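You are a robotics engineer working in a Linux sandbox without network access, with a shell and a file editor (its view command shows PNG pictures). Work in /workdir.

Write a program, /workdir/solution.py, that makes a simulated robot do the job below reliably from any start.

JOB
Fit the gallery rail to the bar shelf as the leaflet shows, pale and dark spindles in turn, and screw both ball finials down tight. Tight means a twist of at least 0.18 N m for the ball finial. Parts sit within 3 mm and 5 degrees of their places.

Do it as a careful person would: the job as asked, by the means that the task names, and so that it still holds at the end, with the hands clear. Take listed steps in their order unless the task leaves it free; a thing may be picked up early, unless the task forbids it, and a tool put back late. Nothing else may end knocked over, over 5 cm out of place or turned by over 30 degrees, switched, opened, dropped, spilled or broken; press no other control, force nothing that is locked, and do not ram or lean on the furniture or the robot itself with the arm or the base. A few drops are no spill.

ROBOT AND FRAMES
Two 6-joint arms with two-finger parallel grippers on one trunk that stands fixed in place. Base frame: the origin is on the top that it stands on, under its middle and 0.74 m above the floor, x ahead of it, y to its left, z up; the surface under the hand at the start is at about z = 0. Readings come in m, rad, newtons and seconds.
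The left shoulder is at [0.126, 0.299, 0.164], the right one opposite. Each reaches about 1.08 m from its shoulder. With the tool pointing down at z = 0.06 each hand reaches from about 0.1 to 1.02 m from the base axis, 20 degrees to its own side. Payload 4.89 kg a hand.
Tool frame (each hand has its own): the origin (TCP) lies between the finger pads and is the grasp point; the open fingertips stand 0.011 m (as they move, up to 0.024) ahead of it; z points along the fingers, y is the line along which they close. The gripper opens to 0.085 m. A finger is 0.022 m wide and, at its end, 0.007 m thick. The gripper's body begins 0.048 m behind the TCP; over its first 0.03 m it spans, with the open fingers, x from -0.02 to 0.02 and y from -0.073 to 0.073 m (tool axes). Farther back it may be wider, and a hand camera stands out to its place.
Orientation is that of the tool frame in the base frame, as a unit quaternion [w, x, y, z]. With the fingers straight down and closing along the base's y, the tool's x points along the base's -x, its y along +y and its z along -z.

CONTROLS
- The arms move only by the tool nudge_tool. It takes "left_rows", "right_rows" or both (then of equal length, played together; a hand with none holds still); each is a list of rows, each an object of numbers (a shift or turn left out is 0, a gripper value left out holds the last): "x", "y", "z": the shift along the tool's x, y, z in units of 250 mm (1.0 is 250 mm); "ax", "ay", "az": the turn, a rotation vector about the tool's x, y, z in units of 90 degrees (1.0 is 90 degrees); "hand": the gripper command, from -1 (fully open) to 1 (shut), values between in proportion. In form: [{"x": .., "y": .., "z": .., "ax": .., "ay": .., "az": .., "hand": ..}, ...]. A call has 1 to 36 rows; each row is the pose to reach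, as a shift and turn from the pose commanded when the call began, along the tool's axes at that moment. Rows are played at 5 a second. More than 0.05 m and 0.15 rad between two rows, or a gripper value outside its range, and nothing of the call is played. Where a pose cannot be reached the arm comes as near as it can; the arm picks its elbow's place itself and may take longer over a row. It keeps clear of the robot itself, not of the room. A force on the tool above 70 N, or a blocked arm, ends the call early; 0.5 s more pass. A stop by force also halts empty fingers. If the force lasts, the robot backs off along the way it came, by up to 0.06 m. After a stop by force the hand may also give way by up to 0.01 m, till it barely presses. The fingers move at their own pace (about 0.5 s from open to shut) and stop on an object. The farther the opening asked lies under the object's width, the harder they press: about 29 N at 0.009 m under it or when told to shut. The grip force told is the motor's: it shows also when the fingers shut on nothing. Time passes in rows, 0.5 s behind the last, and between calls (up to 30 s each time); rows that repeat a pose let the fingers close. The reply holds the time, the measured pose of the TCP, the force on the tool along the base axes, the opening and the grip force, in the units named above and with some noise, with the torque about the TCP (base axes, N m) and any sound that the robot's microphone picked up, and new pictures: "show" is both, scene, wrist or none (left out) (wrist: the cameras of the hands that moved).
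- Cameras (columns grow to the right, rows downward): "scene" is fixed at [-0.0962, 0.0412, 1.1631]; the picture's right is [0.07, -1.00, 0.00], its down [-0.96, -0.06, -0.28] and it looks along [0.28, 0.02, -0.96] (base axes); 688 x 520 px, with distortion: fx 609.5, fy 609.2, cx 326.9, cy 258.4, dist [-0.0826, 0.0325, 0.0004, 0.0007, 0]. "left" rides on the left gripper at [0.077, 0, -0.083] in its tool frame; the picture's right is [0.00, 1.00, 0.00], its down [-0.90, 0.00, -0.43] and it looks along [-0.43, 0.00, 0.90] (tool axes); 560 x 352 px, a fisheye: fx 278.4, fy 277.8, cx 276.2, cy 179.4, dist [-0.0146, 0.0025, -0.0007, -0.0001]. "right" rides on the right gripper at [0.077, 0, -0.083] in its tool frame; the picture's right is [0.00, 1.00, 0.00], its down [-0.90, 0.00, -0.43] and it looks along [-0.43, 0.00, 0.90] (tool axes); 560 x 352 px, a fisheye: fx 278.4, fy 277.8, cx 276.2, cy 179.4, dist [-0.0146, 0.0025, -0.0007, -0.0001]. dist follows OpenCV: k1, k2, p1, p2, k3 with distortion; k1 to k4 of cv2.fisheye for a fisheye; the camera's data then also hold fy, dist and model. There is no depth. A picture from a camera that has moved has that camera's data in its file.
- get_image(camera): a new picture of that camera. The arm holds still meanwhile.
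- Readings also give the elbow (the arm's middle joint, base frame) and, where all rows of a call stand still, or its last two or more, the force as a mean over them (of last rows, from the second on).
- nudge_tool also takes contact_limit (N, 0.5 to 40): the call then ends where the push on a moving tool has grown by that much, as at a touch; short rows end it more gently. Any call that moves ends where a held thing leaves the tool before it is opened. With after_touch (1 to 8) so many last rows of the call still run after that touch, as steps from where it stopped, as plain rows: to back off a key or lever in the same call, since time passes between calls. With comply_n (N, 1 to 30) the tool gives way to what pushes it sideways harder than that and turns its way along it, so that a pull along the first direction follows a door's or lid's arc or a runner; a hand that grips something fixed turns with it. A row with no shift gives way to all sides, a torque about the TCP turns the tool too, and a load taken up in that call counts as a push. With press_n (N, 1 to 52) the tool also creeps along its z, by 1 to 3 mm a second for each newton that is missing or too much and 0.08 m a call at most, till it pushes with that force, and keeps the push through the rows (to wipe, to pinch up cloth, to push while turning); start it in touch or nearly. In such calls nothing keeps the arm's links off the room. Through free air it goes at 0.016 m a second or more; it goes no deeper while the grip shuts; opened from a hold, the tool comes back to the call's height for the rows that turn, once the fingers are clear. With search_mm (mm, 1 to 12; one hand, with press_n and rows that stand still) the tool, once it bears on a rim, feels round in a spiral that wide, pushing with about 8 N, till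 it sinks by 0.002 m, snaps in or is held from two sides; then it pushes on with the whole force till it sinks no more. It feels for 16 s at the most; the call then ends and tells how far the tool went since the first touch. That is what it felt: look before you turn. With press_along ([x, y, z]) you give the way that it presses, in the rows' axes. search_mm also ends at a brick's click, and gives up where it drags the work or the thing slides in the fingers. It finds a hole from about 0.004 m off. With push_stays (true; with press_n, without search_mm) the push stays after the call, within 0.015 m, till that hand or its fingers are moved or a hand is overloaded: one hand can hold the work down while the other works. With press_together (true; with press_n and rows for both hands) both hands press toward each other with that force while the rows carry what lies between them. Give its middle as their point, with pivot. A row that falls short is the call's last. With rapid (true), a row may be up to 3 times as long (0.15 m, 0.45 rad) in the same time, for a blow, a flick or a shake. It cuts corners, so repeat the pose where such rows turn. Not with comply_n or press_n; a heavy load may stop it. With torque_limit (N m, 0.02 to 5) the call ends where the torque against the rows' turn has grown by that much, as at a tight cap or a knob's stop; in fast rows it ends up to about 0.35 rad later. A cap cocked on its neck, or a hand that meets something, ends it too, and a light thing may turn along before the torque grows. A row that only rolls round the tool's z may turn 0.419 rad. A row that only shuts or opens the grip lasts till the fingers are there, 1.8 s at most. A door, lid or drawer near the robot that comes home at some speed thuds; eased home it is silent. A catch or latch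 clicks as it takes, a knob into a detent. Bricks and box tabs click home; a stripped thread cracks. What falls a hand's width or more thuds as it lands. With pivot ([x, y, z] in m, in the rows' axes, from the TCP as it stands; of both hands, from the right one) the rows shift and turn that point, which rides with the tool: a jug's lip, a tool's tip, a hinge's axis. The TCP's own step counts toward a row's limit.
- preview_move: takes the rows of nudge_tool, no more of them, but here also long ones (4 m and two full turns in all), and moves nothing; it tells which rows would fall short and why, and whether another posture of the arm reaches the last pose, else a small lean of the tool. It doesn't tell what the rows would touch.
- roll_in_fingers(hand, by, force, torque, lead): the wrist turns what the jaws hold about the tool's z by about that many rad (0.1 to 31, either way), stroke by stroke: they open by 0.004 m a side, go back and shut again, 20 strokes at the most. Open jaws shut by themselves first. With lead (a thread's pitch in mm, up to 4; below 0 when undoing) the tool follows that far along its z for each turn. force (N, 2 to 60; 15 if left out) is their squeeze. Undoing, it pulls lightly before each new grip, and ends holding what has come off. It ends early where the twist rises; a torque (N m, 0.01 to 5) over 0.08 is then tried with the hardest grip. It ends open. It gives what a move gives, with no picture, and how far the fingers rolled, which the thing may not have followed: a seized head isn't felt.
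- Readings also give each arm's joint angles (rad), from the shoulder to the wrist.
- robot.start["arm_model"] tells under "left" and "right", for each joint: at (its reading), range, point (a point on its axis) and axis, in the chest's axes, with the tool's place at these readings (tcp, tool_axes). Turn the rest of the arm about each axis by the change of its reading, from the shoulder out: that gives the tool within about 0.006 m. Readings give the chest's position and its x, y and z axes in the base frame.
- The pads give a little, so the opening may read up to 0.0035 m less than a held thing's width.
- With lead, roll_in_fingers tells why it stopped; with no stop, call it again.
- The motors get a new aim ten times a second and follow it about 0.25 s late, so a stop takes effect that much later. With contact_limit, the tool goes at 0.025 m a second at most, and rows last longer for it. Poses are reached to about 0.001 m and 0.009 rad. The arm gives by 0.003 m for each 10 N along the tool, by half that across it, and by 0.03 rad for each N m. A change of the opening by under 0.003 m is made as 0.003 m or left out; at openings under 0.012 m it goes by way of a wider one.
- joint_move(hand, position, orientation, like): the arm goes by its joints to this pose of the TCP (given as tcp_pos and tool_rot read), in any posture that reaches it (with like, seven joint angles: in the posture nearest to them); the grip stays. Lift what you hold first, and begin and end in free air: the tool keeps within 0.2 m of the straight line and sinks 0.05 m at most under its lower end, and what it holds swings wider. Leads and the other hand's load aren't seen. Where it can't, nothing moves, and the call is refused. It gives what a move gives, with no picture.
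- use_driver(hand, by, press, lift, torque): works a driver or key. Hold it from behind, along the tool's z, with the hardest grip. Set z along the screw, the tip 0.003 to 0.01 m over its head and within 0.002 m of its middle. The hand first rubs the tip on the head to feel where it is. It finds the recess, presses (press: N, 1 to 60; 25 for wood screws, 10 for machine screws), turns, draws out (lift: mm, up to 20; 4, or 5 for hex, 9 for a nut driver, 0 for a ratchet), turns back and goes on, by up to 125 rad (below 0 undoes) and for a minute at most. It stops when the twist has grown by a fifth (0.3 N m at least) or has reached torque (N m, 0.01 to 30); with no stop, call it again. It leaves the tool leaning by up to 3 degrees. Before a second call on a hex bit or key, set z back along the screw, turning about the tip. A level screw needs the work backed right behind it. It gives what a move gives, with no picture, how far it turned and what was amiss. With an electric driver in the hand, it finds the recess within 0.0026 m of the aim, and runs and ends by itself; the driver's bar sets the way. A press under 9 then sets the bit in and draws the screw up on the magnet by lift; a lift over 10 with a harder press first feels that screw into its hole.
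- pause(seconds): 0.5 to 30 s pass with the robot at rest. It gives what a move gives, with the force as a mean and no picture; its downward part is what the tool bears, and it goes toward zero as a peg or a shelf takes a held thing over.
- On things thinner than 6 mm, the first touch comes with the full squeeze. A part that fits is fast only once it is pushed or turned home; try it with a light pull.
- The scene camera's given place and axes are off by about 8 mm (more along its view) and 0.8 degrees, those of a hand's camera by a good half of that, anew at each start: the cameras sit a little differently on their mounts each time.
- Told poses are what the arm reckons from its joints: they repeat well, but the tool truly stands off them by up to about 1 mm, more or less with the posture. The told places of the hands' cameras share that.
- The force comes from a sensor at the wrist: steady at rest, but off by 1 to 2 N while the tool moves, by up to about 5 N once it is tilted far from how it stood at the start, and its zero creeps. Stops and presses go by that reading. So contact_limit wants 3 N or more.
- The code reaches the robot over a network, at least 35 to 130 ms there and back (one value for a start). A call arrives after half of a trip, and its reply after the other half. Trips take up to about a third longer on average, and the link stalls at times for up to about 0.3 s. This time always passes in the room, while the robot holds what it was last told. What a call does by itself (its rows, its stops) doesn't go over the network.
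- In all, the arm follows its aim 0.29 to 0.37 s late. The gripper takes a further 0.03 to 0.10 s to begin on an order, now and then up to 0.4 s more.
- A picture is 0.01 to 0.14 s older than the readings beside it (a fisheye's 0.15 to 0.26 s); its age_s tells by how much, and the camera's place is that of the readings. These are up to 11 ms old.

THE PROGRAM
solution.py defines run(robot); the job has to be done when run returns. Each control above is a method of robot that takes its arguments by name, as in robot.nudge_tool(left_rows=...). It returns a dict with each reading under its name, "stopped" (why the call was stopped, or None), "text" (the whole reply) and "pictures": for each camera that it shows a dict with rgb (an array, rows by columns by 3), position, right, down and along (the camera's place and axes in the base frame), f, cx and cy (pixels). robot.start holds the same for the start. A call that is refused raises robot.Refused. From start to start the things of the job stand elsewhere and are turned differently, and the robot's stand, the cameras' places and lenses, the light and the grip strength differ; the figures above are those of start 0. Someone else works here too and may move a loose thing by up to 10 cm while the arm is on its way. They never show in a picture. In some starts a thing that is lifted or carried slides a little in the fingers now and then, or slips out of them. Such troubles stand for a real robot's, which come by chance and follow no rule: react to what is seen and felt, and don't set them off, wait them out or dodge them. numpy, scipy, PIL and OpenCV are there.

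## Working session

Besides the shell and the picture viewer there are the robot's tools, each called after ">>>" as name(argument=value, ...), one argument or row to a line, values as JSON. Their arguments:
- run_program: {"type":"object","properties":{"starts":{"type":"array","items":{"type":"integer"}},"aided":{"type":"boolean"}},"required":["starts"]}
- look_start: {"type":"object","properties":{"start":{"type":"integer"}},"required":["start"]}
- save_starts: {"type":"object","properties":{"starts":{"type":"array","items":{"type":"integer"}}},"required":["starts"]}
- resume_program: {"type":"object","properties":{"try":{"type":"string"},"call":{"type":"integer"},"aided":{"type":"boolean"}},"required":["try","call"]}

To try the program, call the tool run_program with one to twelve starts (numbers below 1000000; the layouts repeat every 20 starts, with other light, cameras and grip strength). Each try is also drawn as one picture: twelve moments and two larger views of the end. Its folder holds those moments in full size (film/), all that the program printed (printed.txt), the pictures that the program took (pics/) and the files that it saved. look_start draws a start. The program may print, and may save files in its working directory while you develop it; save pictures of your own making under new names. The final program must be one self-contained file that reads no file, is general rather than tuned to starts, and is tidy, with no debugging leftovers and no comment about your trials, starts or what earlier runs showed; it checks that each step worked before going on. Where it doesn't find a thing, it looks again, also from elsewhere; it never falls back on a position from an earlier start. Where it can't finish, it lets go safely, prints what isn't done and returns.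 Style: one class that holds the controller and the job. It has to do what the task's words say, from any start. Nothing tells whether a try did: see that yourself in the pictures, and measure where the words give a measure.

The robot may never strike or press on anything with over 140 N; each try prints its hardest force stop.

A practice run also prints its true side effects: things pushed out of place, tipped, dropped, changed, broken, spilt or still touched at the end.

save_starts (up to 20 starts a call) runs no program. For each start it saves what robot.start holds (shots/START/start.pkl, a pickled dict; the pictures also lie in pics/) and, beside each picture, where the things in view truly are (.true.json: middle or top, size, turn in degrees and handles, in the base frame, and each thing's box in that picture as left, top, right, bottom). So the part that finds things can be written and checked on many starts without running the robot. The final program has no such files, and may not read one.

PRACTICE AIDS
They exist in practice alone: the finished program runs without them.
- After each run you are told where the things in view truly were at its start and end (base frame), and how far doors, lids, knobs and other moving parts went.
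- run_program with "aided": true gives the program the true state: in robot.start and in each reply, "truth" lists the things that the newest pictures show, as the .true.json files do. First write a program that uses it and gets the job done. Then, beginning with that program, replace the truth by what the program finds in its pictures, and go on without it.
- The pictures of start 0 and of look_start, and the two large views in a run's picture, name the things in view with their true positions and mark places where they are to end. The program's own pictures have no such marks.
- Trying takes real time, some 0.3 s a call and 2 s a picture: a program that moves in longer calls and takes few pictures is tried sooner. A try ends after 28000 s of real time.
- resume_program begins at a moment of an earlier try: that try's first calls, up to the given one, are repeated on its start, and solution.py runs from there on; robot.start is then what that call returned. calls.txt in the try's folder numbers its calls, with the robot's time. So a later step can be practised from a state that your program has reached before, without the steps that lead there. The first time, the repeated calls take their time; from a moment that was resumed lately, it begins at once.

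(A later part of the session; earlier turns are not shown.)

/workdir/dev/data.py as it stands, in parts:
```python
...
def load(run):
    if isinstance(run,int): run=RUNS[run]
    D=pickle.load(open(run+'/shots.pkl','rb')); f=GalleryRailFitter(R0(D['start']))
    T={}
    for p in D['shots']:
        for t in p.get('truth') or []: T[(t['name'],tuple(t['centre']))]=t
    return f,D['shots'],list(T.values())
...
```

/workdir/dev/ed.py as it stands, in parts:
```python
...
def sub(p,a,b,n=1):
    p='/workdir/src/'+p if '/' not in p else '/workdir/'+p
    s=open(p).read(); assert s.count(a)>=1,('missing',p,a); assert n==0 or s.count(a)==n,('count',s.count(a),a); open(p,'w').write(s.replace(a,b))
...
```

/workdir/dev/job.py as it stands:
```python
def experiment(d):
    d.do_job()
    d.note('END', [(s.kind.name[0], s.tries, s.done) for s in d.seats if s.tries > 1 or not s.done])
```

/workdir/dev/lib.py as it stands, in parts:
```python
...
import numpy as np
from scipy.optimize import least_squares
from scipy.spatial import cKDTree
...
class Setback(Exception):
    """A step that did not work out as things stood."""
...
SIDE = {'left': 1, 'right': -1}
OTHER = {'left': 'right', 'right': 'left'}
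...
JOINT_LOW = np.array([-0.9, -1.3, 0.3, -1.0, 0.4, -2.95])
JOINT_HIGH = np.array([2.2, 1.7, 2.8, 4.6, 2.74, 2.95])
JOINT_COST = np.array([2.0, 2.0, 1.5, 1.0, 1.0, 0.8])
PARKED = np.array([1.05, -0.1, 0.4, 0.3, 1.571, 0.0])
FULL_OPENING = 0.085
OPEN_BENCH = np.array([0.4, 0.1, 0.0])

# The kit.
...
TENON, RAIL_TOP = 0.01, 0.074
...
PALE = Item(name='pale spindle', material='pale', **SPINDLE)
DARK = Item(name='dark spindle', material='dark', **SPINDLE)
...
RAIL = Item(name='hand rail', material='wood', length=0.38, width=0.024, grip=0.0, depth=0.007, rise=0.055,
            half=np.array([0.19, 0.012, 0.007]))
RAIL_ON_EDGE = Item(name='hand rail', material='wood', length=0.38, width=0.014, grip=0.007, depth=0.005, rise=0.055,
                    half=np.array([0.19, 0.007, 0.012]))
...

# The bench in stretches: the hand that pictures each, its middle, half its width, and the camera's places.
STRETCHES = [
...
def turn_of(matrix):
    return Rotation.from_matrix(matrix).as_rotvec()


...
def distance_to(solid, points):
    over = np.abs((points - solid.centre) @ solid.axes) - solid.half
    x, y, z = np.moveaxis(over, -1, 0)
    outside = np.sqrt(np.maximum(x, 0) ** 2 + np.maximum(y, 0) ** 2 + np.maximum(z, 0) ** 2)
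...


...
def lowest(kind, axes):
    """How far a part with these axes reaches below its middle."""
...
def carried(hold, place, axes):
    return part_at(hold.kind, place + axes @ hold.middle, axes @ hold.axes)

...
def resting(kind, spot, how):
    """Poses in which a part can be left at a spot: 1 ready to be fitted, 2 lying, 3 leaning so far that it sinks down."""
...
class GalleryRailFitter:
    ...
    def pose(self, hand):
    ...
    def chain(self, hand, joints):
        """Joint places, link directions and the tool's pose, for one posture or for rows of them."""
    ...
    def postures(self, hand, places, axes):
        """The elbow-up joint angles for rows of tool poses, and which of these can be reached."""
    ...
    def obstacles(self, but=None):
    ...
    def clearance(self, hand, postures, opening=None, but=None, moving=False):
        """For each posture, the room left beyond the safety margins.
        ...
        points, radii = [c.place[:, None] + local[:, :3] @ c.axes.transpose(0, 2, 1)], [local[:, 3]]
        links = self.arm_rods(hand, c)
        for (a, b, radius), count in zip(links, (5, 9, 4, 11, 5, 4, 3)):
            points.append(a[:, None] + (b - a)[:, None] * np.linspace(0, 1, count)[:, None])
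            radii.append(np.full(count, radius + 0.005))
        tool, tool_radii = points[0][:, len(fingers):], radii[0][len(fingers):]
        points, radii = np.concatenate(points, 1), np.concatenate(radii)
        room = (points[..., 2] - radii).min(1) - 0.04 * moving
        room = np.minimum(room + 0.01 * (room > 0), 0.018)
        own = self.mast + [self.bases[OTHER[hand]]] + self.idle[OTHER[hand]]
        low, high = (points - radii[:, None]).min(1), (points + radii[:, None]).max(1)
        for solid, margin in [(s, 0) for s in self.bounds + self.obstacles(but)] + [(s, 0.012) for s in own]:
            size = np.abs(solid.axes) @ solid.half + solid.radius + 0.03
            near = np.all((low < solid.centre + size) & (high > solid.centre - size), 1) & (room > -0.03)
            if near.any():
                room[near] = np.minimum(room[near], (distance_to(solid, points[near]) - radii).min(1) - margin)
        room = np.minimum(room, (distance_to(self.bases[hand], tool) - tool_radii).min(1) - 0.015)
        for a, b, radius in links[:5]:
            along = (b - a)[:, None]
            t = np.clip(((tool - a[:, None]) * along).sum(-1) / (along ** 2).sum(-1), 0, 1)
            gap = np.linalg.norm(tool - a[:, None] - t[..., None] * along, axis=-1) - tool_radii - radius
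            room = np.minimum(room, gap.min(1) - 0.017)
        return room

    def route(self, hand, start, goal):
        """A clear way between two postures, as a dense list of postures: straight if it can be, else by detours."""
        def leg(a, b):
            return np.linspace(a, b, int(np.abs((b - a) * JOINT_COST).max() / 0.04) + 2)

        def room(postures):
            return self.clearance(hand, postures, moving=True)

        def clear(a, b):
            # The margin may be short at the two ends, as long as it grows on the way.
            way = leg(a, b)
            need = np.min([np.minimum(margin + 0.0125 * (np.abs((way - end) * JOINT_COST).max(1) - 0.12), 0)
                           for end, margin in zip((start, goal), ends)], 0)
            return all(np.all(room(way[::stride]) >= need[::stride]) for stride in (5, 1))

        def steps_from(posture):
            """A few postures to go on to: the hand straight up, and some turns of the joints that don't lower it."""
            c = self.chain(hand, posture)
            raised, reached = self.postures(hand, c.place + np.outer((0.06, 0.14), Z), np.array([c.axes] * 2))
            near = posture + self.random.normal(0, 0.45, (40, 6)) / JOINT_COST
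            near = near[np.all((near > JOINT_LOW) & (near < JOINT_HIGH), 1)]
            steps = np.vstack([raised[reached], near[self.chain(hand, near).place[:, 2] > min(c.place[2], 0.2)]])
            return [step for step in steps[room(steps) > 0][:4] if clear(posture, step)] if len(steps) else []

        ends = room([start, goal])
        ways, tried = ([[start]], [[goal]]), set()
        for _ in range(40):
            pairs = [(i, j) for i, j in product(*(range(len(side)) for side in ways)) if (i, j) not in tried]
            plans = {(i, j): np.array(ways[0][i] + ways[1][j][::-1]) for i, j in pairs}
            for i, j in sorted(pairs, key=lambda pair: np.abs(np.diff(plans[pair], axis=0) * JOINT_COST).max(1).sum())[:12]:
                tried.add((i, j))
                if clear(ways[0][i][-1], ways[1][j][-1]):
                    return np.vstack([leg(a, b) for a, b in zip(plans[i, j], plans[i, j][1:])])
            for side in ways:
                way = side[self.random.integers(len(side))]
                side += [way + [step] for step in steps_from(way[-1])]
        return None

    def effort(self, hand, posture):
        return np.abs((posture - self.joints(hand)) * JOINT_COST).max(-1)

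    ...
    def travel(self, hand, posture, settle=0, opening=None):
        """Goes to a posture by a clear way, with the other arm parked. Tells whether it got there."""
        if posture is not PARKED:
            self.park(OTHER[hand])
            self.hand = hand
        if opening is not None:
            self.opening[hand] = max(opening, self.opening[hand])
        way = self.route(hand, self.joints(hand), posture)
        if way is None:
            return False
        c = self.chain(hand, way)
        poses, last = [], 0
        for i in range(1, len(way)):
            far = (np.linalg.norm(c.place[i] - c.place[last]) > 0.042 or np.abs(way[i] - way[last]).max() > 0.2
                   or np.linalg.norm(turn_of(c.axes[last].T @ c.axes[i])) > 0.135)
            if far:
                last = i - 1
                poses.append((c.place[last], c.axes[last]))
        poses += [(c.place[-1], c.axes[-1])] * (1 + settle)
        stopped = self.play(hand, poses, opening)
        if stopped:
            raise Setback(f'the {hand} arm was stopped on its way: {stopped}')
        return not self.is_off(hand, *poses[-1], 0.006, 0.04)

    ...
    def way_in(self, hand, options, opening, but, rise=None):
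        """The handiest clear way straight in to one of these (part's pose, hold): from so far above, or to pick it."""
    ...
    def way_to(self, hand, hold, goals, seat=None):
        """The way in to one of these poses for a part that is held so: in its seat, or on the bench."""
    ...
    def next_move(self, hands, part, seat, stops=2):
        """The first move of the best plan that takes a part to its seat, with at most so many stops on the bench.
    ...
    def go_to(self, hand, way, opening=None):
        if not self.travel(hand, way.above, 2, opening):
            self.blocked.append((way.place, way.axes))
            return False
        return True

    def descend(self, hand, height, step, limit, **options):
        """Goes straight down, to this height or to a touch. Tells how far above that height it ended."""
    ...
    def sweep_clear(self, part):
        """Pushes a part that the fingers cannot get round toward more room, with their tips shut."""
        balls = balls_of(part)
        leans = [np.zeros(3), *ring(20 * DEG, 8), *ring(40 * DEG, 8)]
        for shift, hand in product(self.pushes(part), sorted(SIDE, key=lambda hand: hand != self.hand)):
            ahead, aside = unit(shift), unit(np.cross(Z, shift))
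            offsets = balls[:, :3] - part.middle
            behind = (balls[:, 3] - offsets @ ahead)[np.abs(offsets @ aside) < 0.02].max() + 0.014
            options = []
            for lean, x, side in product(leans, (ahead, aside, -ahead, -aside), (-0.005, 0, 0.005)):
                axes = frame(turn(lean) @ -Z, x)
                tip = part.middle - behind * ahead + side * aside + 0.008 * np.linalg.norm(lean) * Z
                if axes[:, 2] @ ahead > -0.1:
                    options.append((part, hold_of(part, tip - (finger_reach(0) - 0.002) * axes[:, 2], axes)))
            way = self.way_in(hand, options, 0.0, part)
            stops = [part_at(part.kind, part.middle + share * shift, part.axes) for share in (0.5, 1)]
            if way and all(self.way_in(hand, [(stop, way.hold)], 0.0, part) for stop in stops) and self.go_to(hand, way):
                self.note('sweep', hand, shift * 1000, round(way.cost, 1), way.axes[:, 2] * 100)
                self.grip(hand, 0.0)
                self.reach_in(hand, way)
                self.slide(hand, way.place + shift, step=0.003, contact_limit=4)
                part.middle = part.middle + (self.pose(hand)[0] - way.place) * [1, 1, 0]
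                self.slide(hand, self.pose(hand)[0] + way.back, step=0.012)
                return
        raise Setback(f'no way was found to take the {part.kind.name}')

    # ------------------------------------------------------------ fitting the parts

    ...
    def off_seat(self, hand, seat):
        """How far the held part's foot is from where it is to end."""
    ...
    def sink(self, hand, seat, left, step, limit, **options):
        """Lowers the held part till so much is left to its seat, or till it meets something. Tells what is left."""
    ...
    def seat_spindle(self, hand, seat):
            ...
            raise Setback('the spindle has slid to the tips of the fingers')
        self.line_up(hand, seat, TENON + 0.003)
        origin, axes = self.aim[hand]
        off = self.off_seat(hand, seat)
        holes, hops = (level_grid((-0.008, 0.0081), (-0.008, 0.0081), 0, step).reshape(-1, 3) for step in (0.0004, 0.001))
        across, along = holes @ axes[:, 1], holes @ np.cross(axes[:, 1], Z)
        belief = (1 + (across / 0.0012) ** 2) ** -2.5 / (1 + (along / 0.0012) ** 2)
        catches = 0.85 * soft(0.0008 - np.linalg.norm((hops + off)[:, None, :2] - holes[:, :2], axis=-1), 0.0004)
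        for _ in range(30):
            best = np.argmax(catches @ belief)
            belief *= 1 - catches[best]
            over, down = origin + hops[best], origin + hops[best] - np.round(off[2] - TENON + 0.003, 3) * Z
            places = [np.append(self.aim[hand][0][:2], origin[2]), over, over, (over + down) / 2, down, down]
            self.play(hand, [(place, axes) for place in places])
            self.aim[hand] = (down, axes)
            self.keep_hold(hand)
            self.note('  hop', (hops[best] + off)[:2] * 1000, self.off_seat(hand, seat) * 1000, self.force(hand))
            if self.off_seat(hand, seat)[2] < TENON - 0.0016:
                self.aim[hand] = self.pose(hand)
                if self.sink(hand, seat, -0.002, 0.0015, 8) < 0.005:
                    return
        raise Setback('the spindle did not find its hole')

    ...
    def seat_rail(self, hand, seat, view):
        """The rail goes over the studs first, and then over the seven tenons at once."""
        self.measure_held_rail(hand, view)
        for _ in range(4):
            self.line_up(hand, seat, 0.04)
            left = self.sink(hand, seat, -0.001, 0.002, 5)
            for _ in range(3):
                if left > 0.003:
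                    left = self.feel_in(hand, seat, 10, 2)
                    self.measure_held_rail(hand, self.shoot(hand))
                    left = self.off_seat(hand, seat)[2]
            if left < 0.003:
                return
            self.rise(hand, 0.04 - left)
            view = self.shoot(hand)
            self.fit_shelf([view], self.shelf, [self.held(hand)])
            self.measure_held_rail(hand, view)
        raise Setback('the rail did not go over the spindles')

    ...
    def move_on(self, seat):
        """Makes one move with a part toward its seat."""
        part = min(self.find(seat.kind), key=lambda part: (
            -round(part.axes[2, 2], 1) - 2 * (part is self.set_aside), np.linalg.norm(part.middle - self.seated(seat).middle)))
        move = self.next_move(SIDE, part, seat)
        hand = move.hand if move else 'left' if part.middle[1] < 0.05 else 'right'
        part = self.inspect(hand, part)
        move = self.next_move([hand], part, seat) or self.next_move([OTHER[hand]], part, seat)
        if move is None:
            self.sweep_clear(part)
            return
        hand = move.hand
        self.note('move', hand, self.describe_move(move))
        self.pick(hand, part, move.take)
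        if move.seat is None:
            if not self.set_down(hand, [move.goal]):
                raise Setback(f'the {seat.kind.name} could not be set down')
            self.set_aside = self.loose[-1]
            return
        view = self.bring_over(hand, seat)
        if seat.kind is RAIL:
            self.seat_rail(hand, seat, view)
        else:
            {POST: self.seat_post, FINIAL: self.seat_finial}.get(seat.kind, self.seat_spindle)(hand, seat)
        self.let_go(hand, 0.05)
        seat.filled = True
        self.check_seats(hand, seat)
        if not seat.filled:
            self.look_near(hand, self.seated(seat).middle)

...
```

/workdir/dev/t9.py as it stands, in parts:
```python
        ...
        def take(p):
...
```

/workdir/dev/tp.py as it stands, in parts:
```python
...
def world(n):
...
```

```bash
cd /workdir/dev; cp lib.py lib_old.py; python - <<'E'
from ed import *
sub('60_fit.py','''        for _ in range(30):
            best = np.argmax(catches @ belief)''','''        dip = TENON - 0.0007
        for _ in range(30):
            best = np.argmax(catches @ belief)''')
sub('60_fit.py','''            if self.off_seat(hand, seat)[2] < TENON - 0.0016:
                self.aim[hand] = self.pose(hand)
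                if self.sink(hand, seat, -0.002, 0.0015, 8) < 0.005:
                    return
''','''            left = self.off_seat(hand, seat)[2]
            if left < dip:
                self.aim[hand] = self.pose(hand)
                if self.sink(hand, seat, -0.002, 0.0015, 8) < 0.005:
                    return
                dip = max(left - 0.0002, TENON - 0.0016)
''')
between('20_class.py','        own = self.mast + [self.bases[OTHER','        room = np.minimum(room, (distance_to(self.bases[hand]','''        own = self.mast + [self.bases[OTHER[hand]]] + self.idle[OTHER[hand]]
        low, high = (points - radii[:, None]).min(1), (points + radii[:, None]).max(1)
        # The robot keeps wide of itself: room from its own parts counts for less.
        for solids, margin, worth in ((self.bounds + self.obstacles(but), 0, 1), (own, 0.012, 0.3)):
            for solid in solids:
                size = np.abs(solid.axes) @ solid.half + solid.radius + margin + AMPLE_ROOM / worth
                near = np.all((low < solid.centre + size) & (high > solid.centre - size), 1) & (room > -0.03)
                if near.any():
                    gap = (distance_to(solid, points[near]) - radii).min(1) - margin
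                    room[near] = np.minimum(room[near], np.minimum(gap, gap * worth))
''')
sub('20_class.py','(room > 0), 0.018)','(room > 0), AMPLE_ROOM)')
sub('00_head.py','FULL_OPENING = 0.085\n','FULL_OPENING, AMPLE_ROOM = 0.085, 0.018\n')
between('20_class.py','    def route(','    def effort(','''    def route(self, hand, start, goal):
        """A clear way between two postures, as a dense list of postures: straight if it can be, else by detours.

        A part is carried low and well within the bench where that is possible, so that it comes to no harm if it slips.
        """
        def leg(a, b):
            return np.linspace(a, b, int(np.abs((b - a) * JOINT_COST).max() / 0.04) + 2)

        def room(postures):
            return self.clearance(hand, postures, moving=True)

        def straying(postures):
            places = self.chain(hand, postures).place
            return np.maximum(low - places, places - high).max(-1) * (self.load[hand] is not None)

        def clear(a, b):
            # The margin may be short at the two ends, as long as it grows on the way.
            way = leg(a, b)
            need = np.min([np.minimum(margin + 0.0125 * (np.abs((way - end) * JOINT_COST).max(1) - 0.12), 0)
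                           for end, margin in zip((start, goal), margins)], 0)
            return all(np.all(room(way[::stride]) >= need[::stride]) for stride in (5, 1))

        def steps_from(posture, toward):
            """A few postures to go on to: the hand straight up, low on its way, or its joints turned a little."""
            here, there = self.chain(hand, posture), self.chain(hand, toward)
            raised, reached = self.postures(hand, here.place + np.outer((0.05, 0.12), Z), np.array([here.axes] * 2))
            places = here.place + (there.place - here.place) * self.random.random((30, 1))
            places = np.column_stack([self.random.normal(places[:, :2], 0.06), self.random.uniform(0.13, 0.24, 30)])
            axes = self.chain(hand, posture + (toward - posture) * self.random.random((30, 1))).axes
            between, within = self.postures(hand, places, axes)
            near = posture + self.random.normal(0, 0.45, (40, 6)) / JOINT_COST
            near = near[np.all((near > JOINT_LOW) & (near < JOINT_HIGH), 1)]
            near = near[self.chain(hand, near).place[:, 2] > min(here.place[2], 0.2)]
            for steps in (raised[reached], between[within], near):
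                steps = steps[straying(steps) <= slack]
                yield from (step for step in steps[room(steps) > 0][:3] if clear(posture, step)) if len(steps) else ()

        def length(way):
            return np.abs(np.diff(way, axis=0) * JOINT_COST).max(1).sum()

        margins, ends = room([start, goal]), self.chain(hand, np.array([start, goal])).place
        low, high = np.vstack([ends - 0.03, CARRY_WITHIN[0]]).min(0), np.vstack([ends + 0.03, CARRY_WITHIN[1]]).max(0)
        ways, plans = ([[start]], [[goal]]), [(0, 0, [start], [goal])]
        for slack in np.maximum(np.arange(-6, 34) * 0.012, 0):
            for plan in sorted((plan for plan in plans if plan[1] <= slack), key=lambda plan: plan[0])[:12]:
                plans = [other for other in plans if other is not plan]
                way = plan[2] + plan[3][::-1]
                if clear(plan[2][-1], plan[3][-1]) and straying(leg(plan[2][-1], plan[3][-1])).max() <= slack + 0.02:
                    return np.vstack([leg(a, b) for a, b in zip(way, way[1:])])
            for side, toward in zip(ways, (goal, start)):
                way = side[self.random.integers(len(side))]
                fresh = [way + [step] for step in steps_from(way[-1], toward)]
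                pairs = product(fresh, ways[1]) if side is ways[0] else product(ways[0], fresh)
                plans += [(length(first + last[::-1]), 0, first, last) for first, last in pairs]
                side += fresh
        return None

''')
sub('00_head.py','OPEN_BENCH = np.array([0.4, 0.1, 0.0])\n','')
sub('00_head.py','# The bench in stretches','''# The clear middle of the bench, and the corners of the space in which parts are carried.
OPEN_BENCH = np.array([0.4, 0.1, 0.0])
CARRY_WITHIN = np.array([(0.14, -0.33, 0.0), (0.52, 0.42, 0.21)])

# The bench in stretches''')
sub('20_class.py','''        poses, last = [], 0
        for i in range(1, len(way)):
            far = (np.linalg.norm(c.place[i] - c.place[last]) > 0.042 or np.abs(way[i] - way[last]).max() > 0.2
                   or np.linalg.norm(turn_of(c.axes[last].T @ c.axes[i])) > 0.135)
            if far:
                last = i - 1
                poses.append((c.place[last], c.axes[last]))
''','''        # The joints lag unevenly, so the arm goes slowly wherever it passes near something.
        room = minimum_filter1d(self.clearance(hand, way, moving=True), 9)
        pace = np.interp(room, (0.004, AMPLE_ROOM), (0.35, 0.75 if self.load[hand] else 1))
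        poses, last = [], 0
        for i in range(2, len(way)):
            stride = max(np.linalg.norm(c.place[i] - c.place[last]) / 0.042, np.abs(way[i] - way[last]).max() / 0.2,
                         np.linalg.norm(turn_of(c.axes[last].T @ c.axes[i])) / 0.135)
            if stride > pace[i] and last < i - 1:
                last = i - 1
                poses.append((c.place[last], c.axes[last]))
''')
sub('00_head.py','from scipy.optimize','from scipy.ndimage import minimum_filter1d\nfrom scipy.optimize')
# sweep when the grasp is a poor one
sub('50_move.py','''"""Pushes a part that the fingers cannot get round toward more room, with their tips shut."""''','''"""Pushes a part toward more room with the shut fingertips. Tells whether there was a way to."""''')
sub('50_move.py','''            if way and all(self.way_in(hand, [(stop, way.hold)], 0.0, part) for stop in stops) and self.go_to(hand, way):
''','''            if (way and way.cost < POOR_WAY and all(self.way_in(hand, [(stop, way.hold)], 0.0, part) for stop in stops)
                    and self.go_to(hand, way)):
''')
sub('50_move.py','''                return
        raise Setback(f'no way was found to take the {part.kind.name}')
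''','''                return True
        return False
''')
sub('60_fit.py','''        if move is None:
            self.sweep_clear(part)
            return
''','''        if (move is None or move.take.cost > POOR_WAY) and self.sweep_clear(part):
            return
        if move is None:
            raise Setback(f'no way was found to take the {seat.kind.name}')
''')
sub('00_head.py','FULL_OPENING, AMPLE_ROOM = 0.085, 0.018\n','FULL_OPENING, AMPLE_ROOM = 0.085, 0.018\nPOOR_WAY = 3.0\n')
E
./mk.sh job.py; cat > t11.py <<'E'
from tp import *
import lib_old
for n in map(int,sys.argv[1:]):
    f=world(n); f.hand='right'; out=[]; T=[0,0]
    for seat in f.seats:
        for it in range(4):
            parts=[p for p in f.loose if p.kind is seat.kind]
            if not parts: out.append('NONE'); break
            part=min(parts,key=lambda p:(p is not getattr(f,'last',None),p.middle[1]*(1 if seat.kind in(PALE,DARK) else -1)))
            m=f.next_move(SIDE,part,seat); f.loose.remove(part)
            if not m: out.append('FAIL'); break
            h=f.hand=m.hand; w=m.take; f.load[h]=w.hold; f.opening[h]=w.hold.kind.width
            q,_=f.postures(h,w.place+Z*max(0.07 - part.middle[2] + lowest(part.kind, part.axes), 0.035),w.axes); f.state[h+'_joint angles']=np.insert(q,2,0)
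            g=f.way_to(h,w.hold,[m.goal],m.seat); s=seat.kind.name.split()[-1][0]
            for k,R in enumerate((lib_old.GalleryRailFitter.route,GalleryRailFitter.route)):
                t=time.time(); way=R(f,h,q,g.above); T[k]=max(T[k],time.time()-t)
                s+=(' ' if k==0 else '>')+('None' if way is None else '%d/%d'%(f.chain(h,way).place[:,2].max()*100,len(way)))
            if seat.kind not in (PALE,DARK) or 'None' in s or (way is not None and f.chain(h,way).place[:,2].max()>.23): out.append(s)
            f.load[h]=None; f.opening[h]=.085; f.state[h+'_joint angles']=np.insert(g.above,2,0)
            if m.seat: break
            g=m.goal
            if g.kind is RAIL_ON_EDGE: g=resting(RAIL,g.middle,1)[0]
            f.loose.append(g); f.last=g
        seat.filled=True
    print(n,' | '.join(out),np.round(T,1),flush=True)
E
(python t11.py 17 2 12 14 > /tmp/a.txt &  python t11.py 15 16 19 8 > /tmp/b.txt; wait; cat /tmp/a.txt /tmp/b.txt)
```

```text
17 p 19/24>19/24 | p 23/71>19/57 | p 19/28>19/28 | r 18/51>18/51 | f 15/54>14/53 | f 17/43>14/36 | f 17/35>17/35 | f 26/77>18/80 | f 17/30>17/30 [0.1 0.1]
2 p 19/29>19/29 | p 15/47>15/46 | p 18/42>15/40 | p 19/27>19/27 | r 18/51>18/51 | f 10/47>10/47 | f 17/37>17/37 | f 20/54>20/54 [0.  0.1]
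12 p 19/23>19/23 | p 23/57>23/57 | r 18/62>18/62 | f 9/34>9/34 | f 15/37>14/41 | f 17/43>17/43 | f 15/63>13/54 | f 15/40>14/35 | f 17/21>17/21 [0.1 0.1]
14 p 19/14>19/14 | p 18/47>15/41 | p 19/49>19/49 | r 17/42>17/42 | f 23/75>19/50 | f 17/35>17/35 | f 20/79>20/79 [0.1 0.1]
15 p 18/49>18/41 | p 19/32>19/32 | p 23/60>15/53 | p 18/43>14/39 | p 19/26>19/26 | r 19/52>19/52 | f 17/15>17/15 | f 17/81>17/81 [0.1 0.1]
16 p 19/26>19/26 | p 26/72>23/74 | r 18/50>18/50 | f 10/46>10/46 | f 15/37>14/37 | f 17/47>17/47 | f 13/63>15/63 | f 17/21>17/21 [0.1 0.1]
19 p 19/25>19/25 | p 64/77>19/56 | p 19/30>19/30 | r 18/50>18/50 | f 15/43>17/38 | f 17/37>17/37 | f 15/60>14/57 | f 15/42>14/36 | f 17/25>17/25 [0.1 0.1]
8 p 19/33>19/33 | p 11/44>11/44 | p 23/41>16/36 | p 19/25>19/25 | r 19/60>19/60 | f 16/34>14/29 | f 17/40>17/40 | f 22/64>22/64 [0.1 0.1]
```

```bash
cd /workdir && wc -l src/* dev/job.py dev/dbg.py solution.py && cat dev/mk.sh
```

```text
   101 src/00_head.py
   109 src/10_geom.py
    82 src/12_fit.py
   314 src/14_parts.py
   389 src/20_class.py
   156 src/30_shelf.py
   143 src/40_find.py
   254 src/50_move.py
   310 src/60_fit.py
     3 dev/job.py
    59 dev/dbg.py
  1920 solution.py
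  3840 total
#!/bin/bash
# mk.sh experiment.py -> solution.py (dev build);  lib.py = importable copy
cd /workdir; cat src/[0-8]*.py > dev/lib.py; cat dev/lib.py dev/dbg.py $(for f in "$@"; do echo dev/$f; done) > solution.py
```

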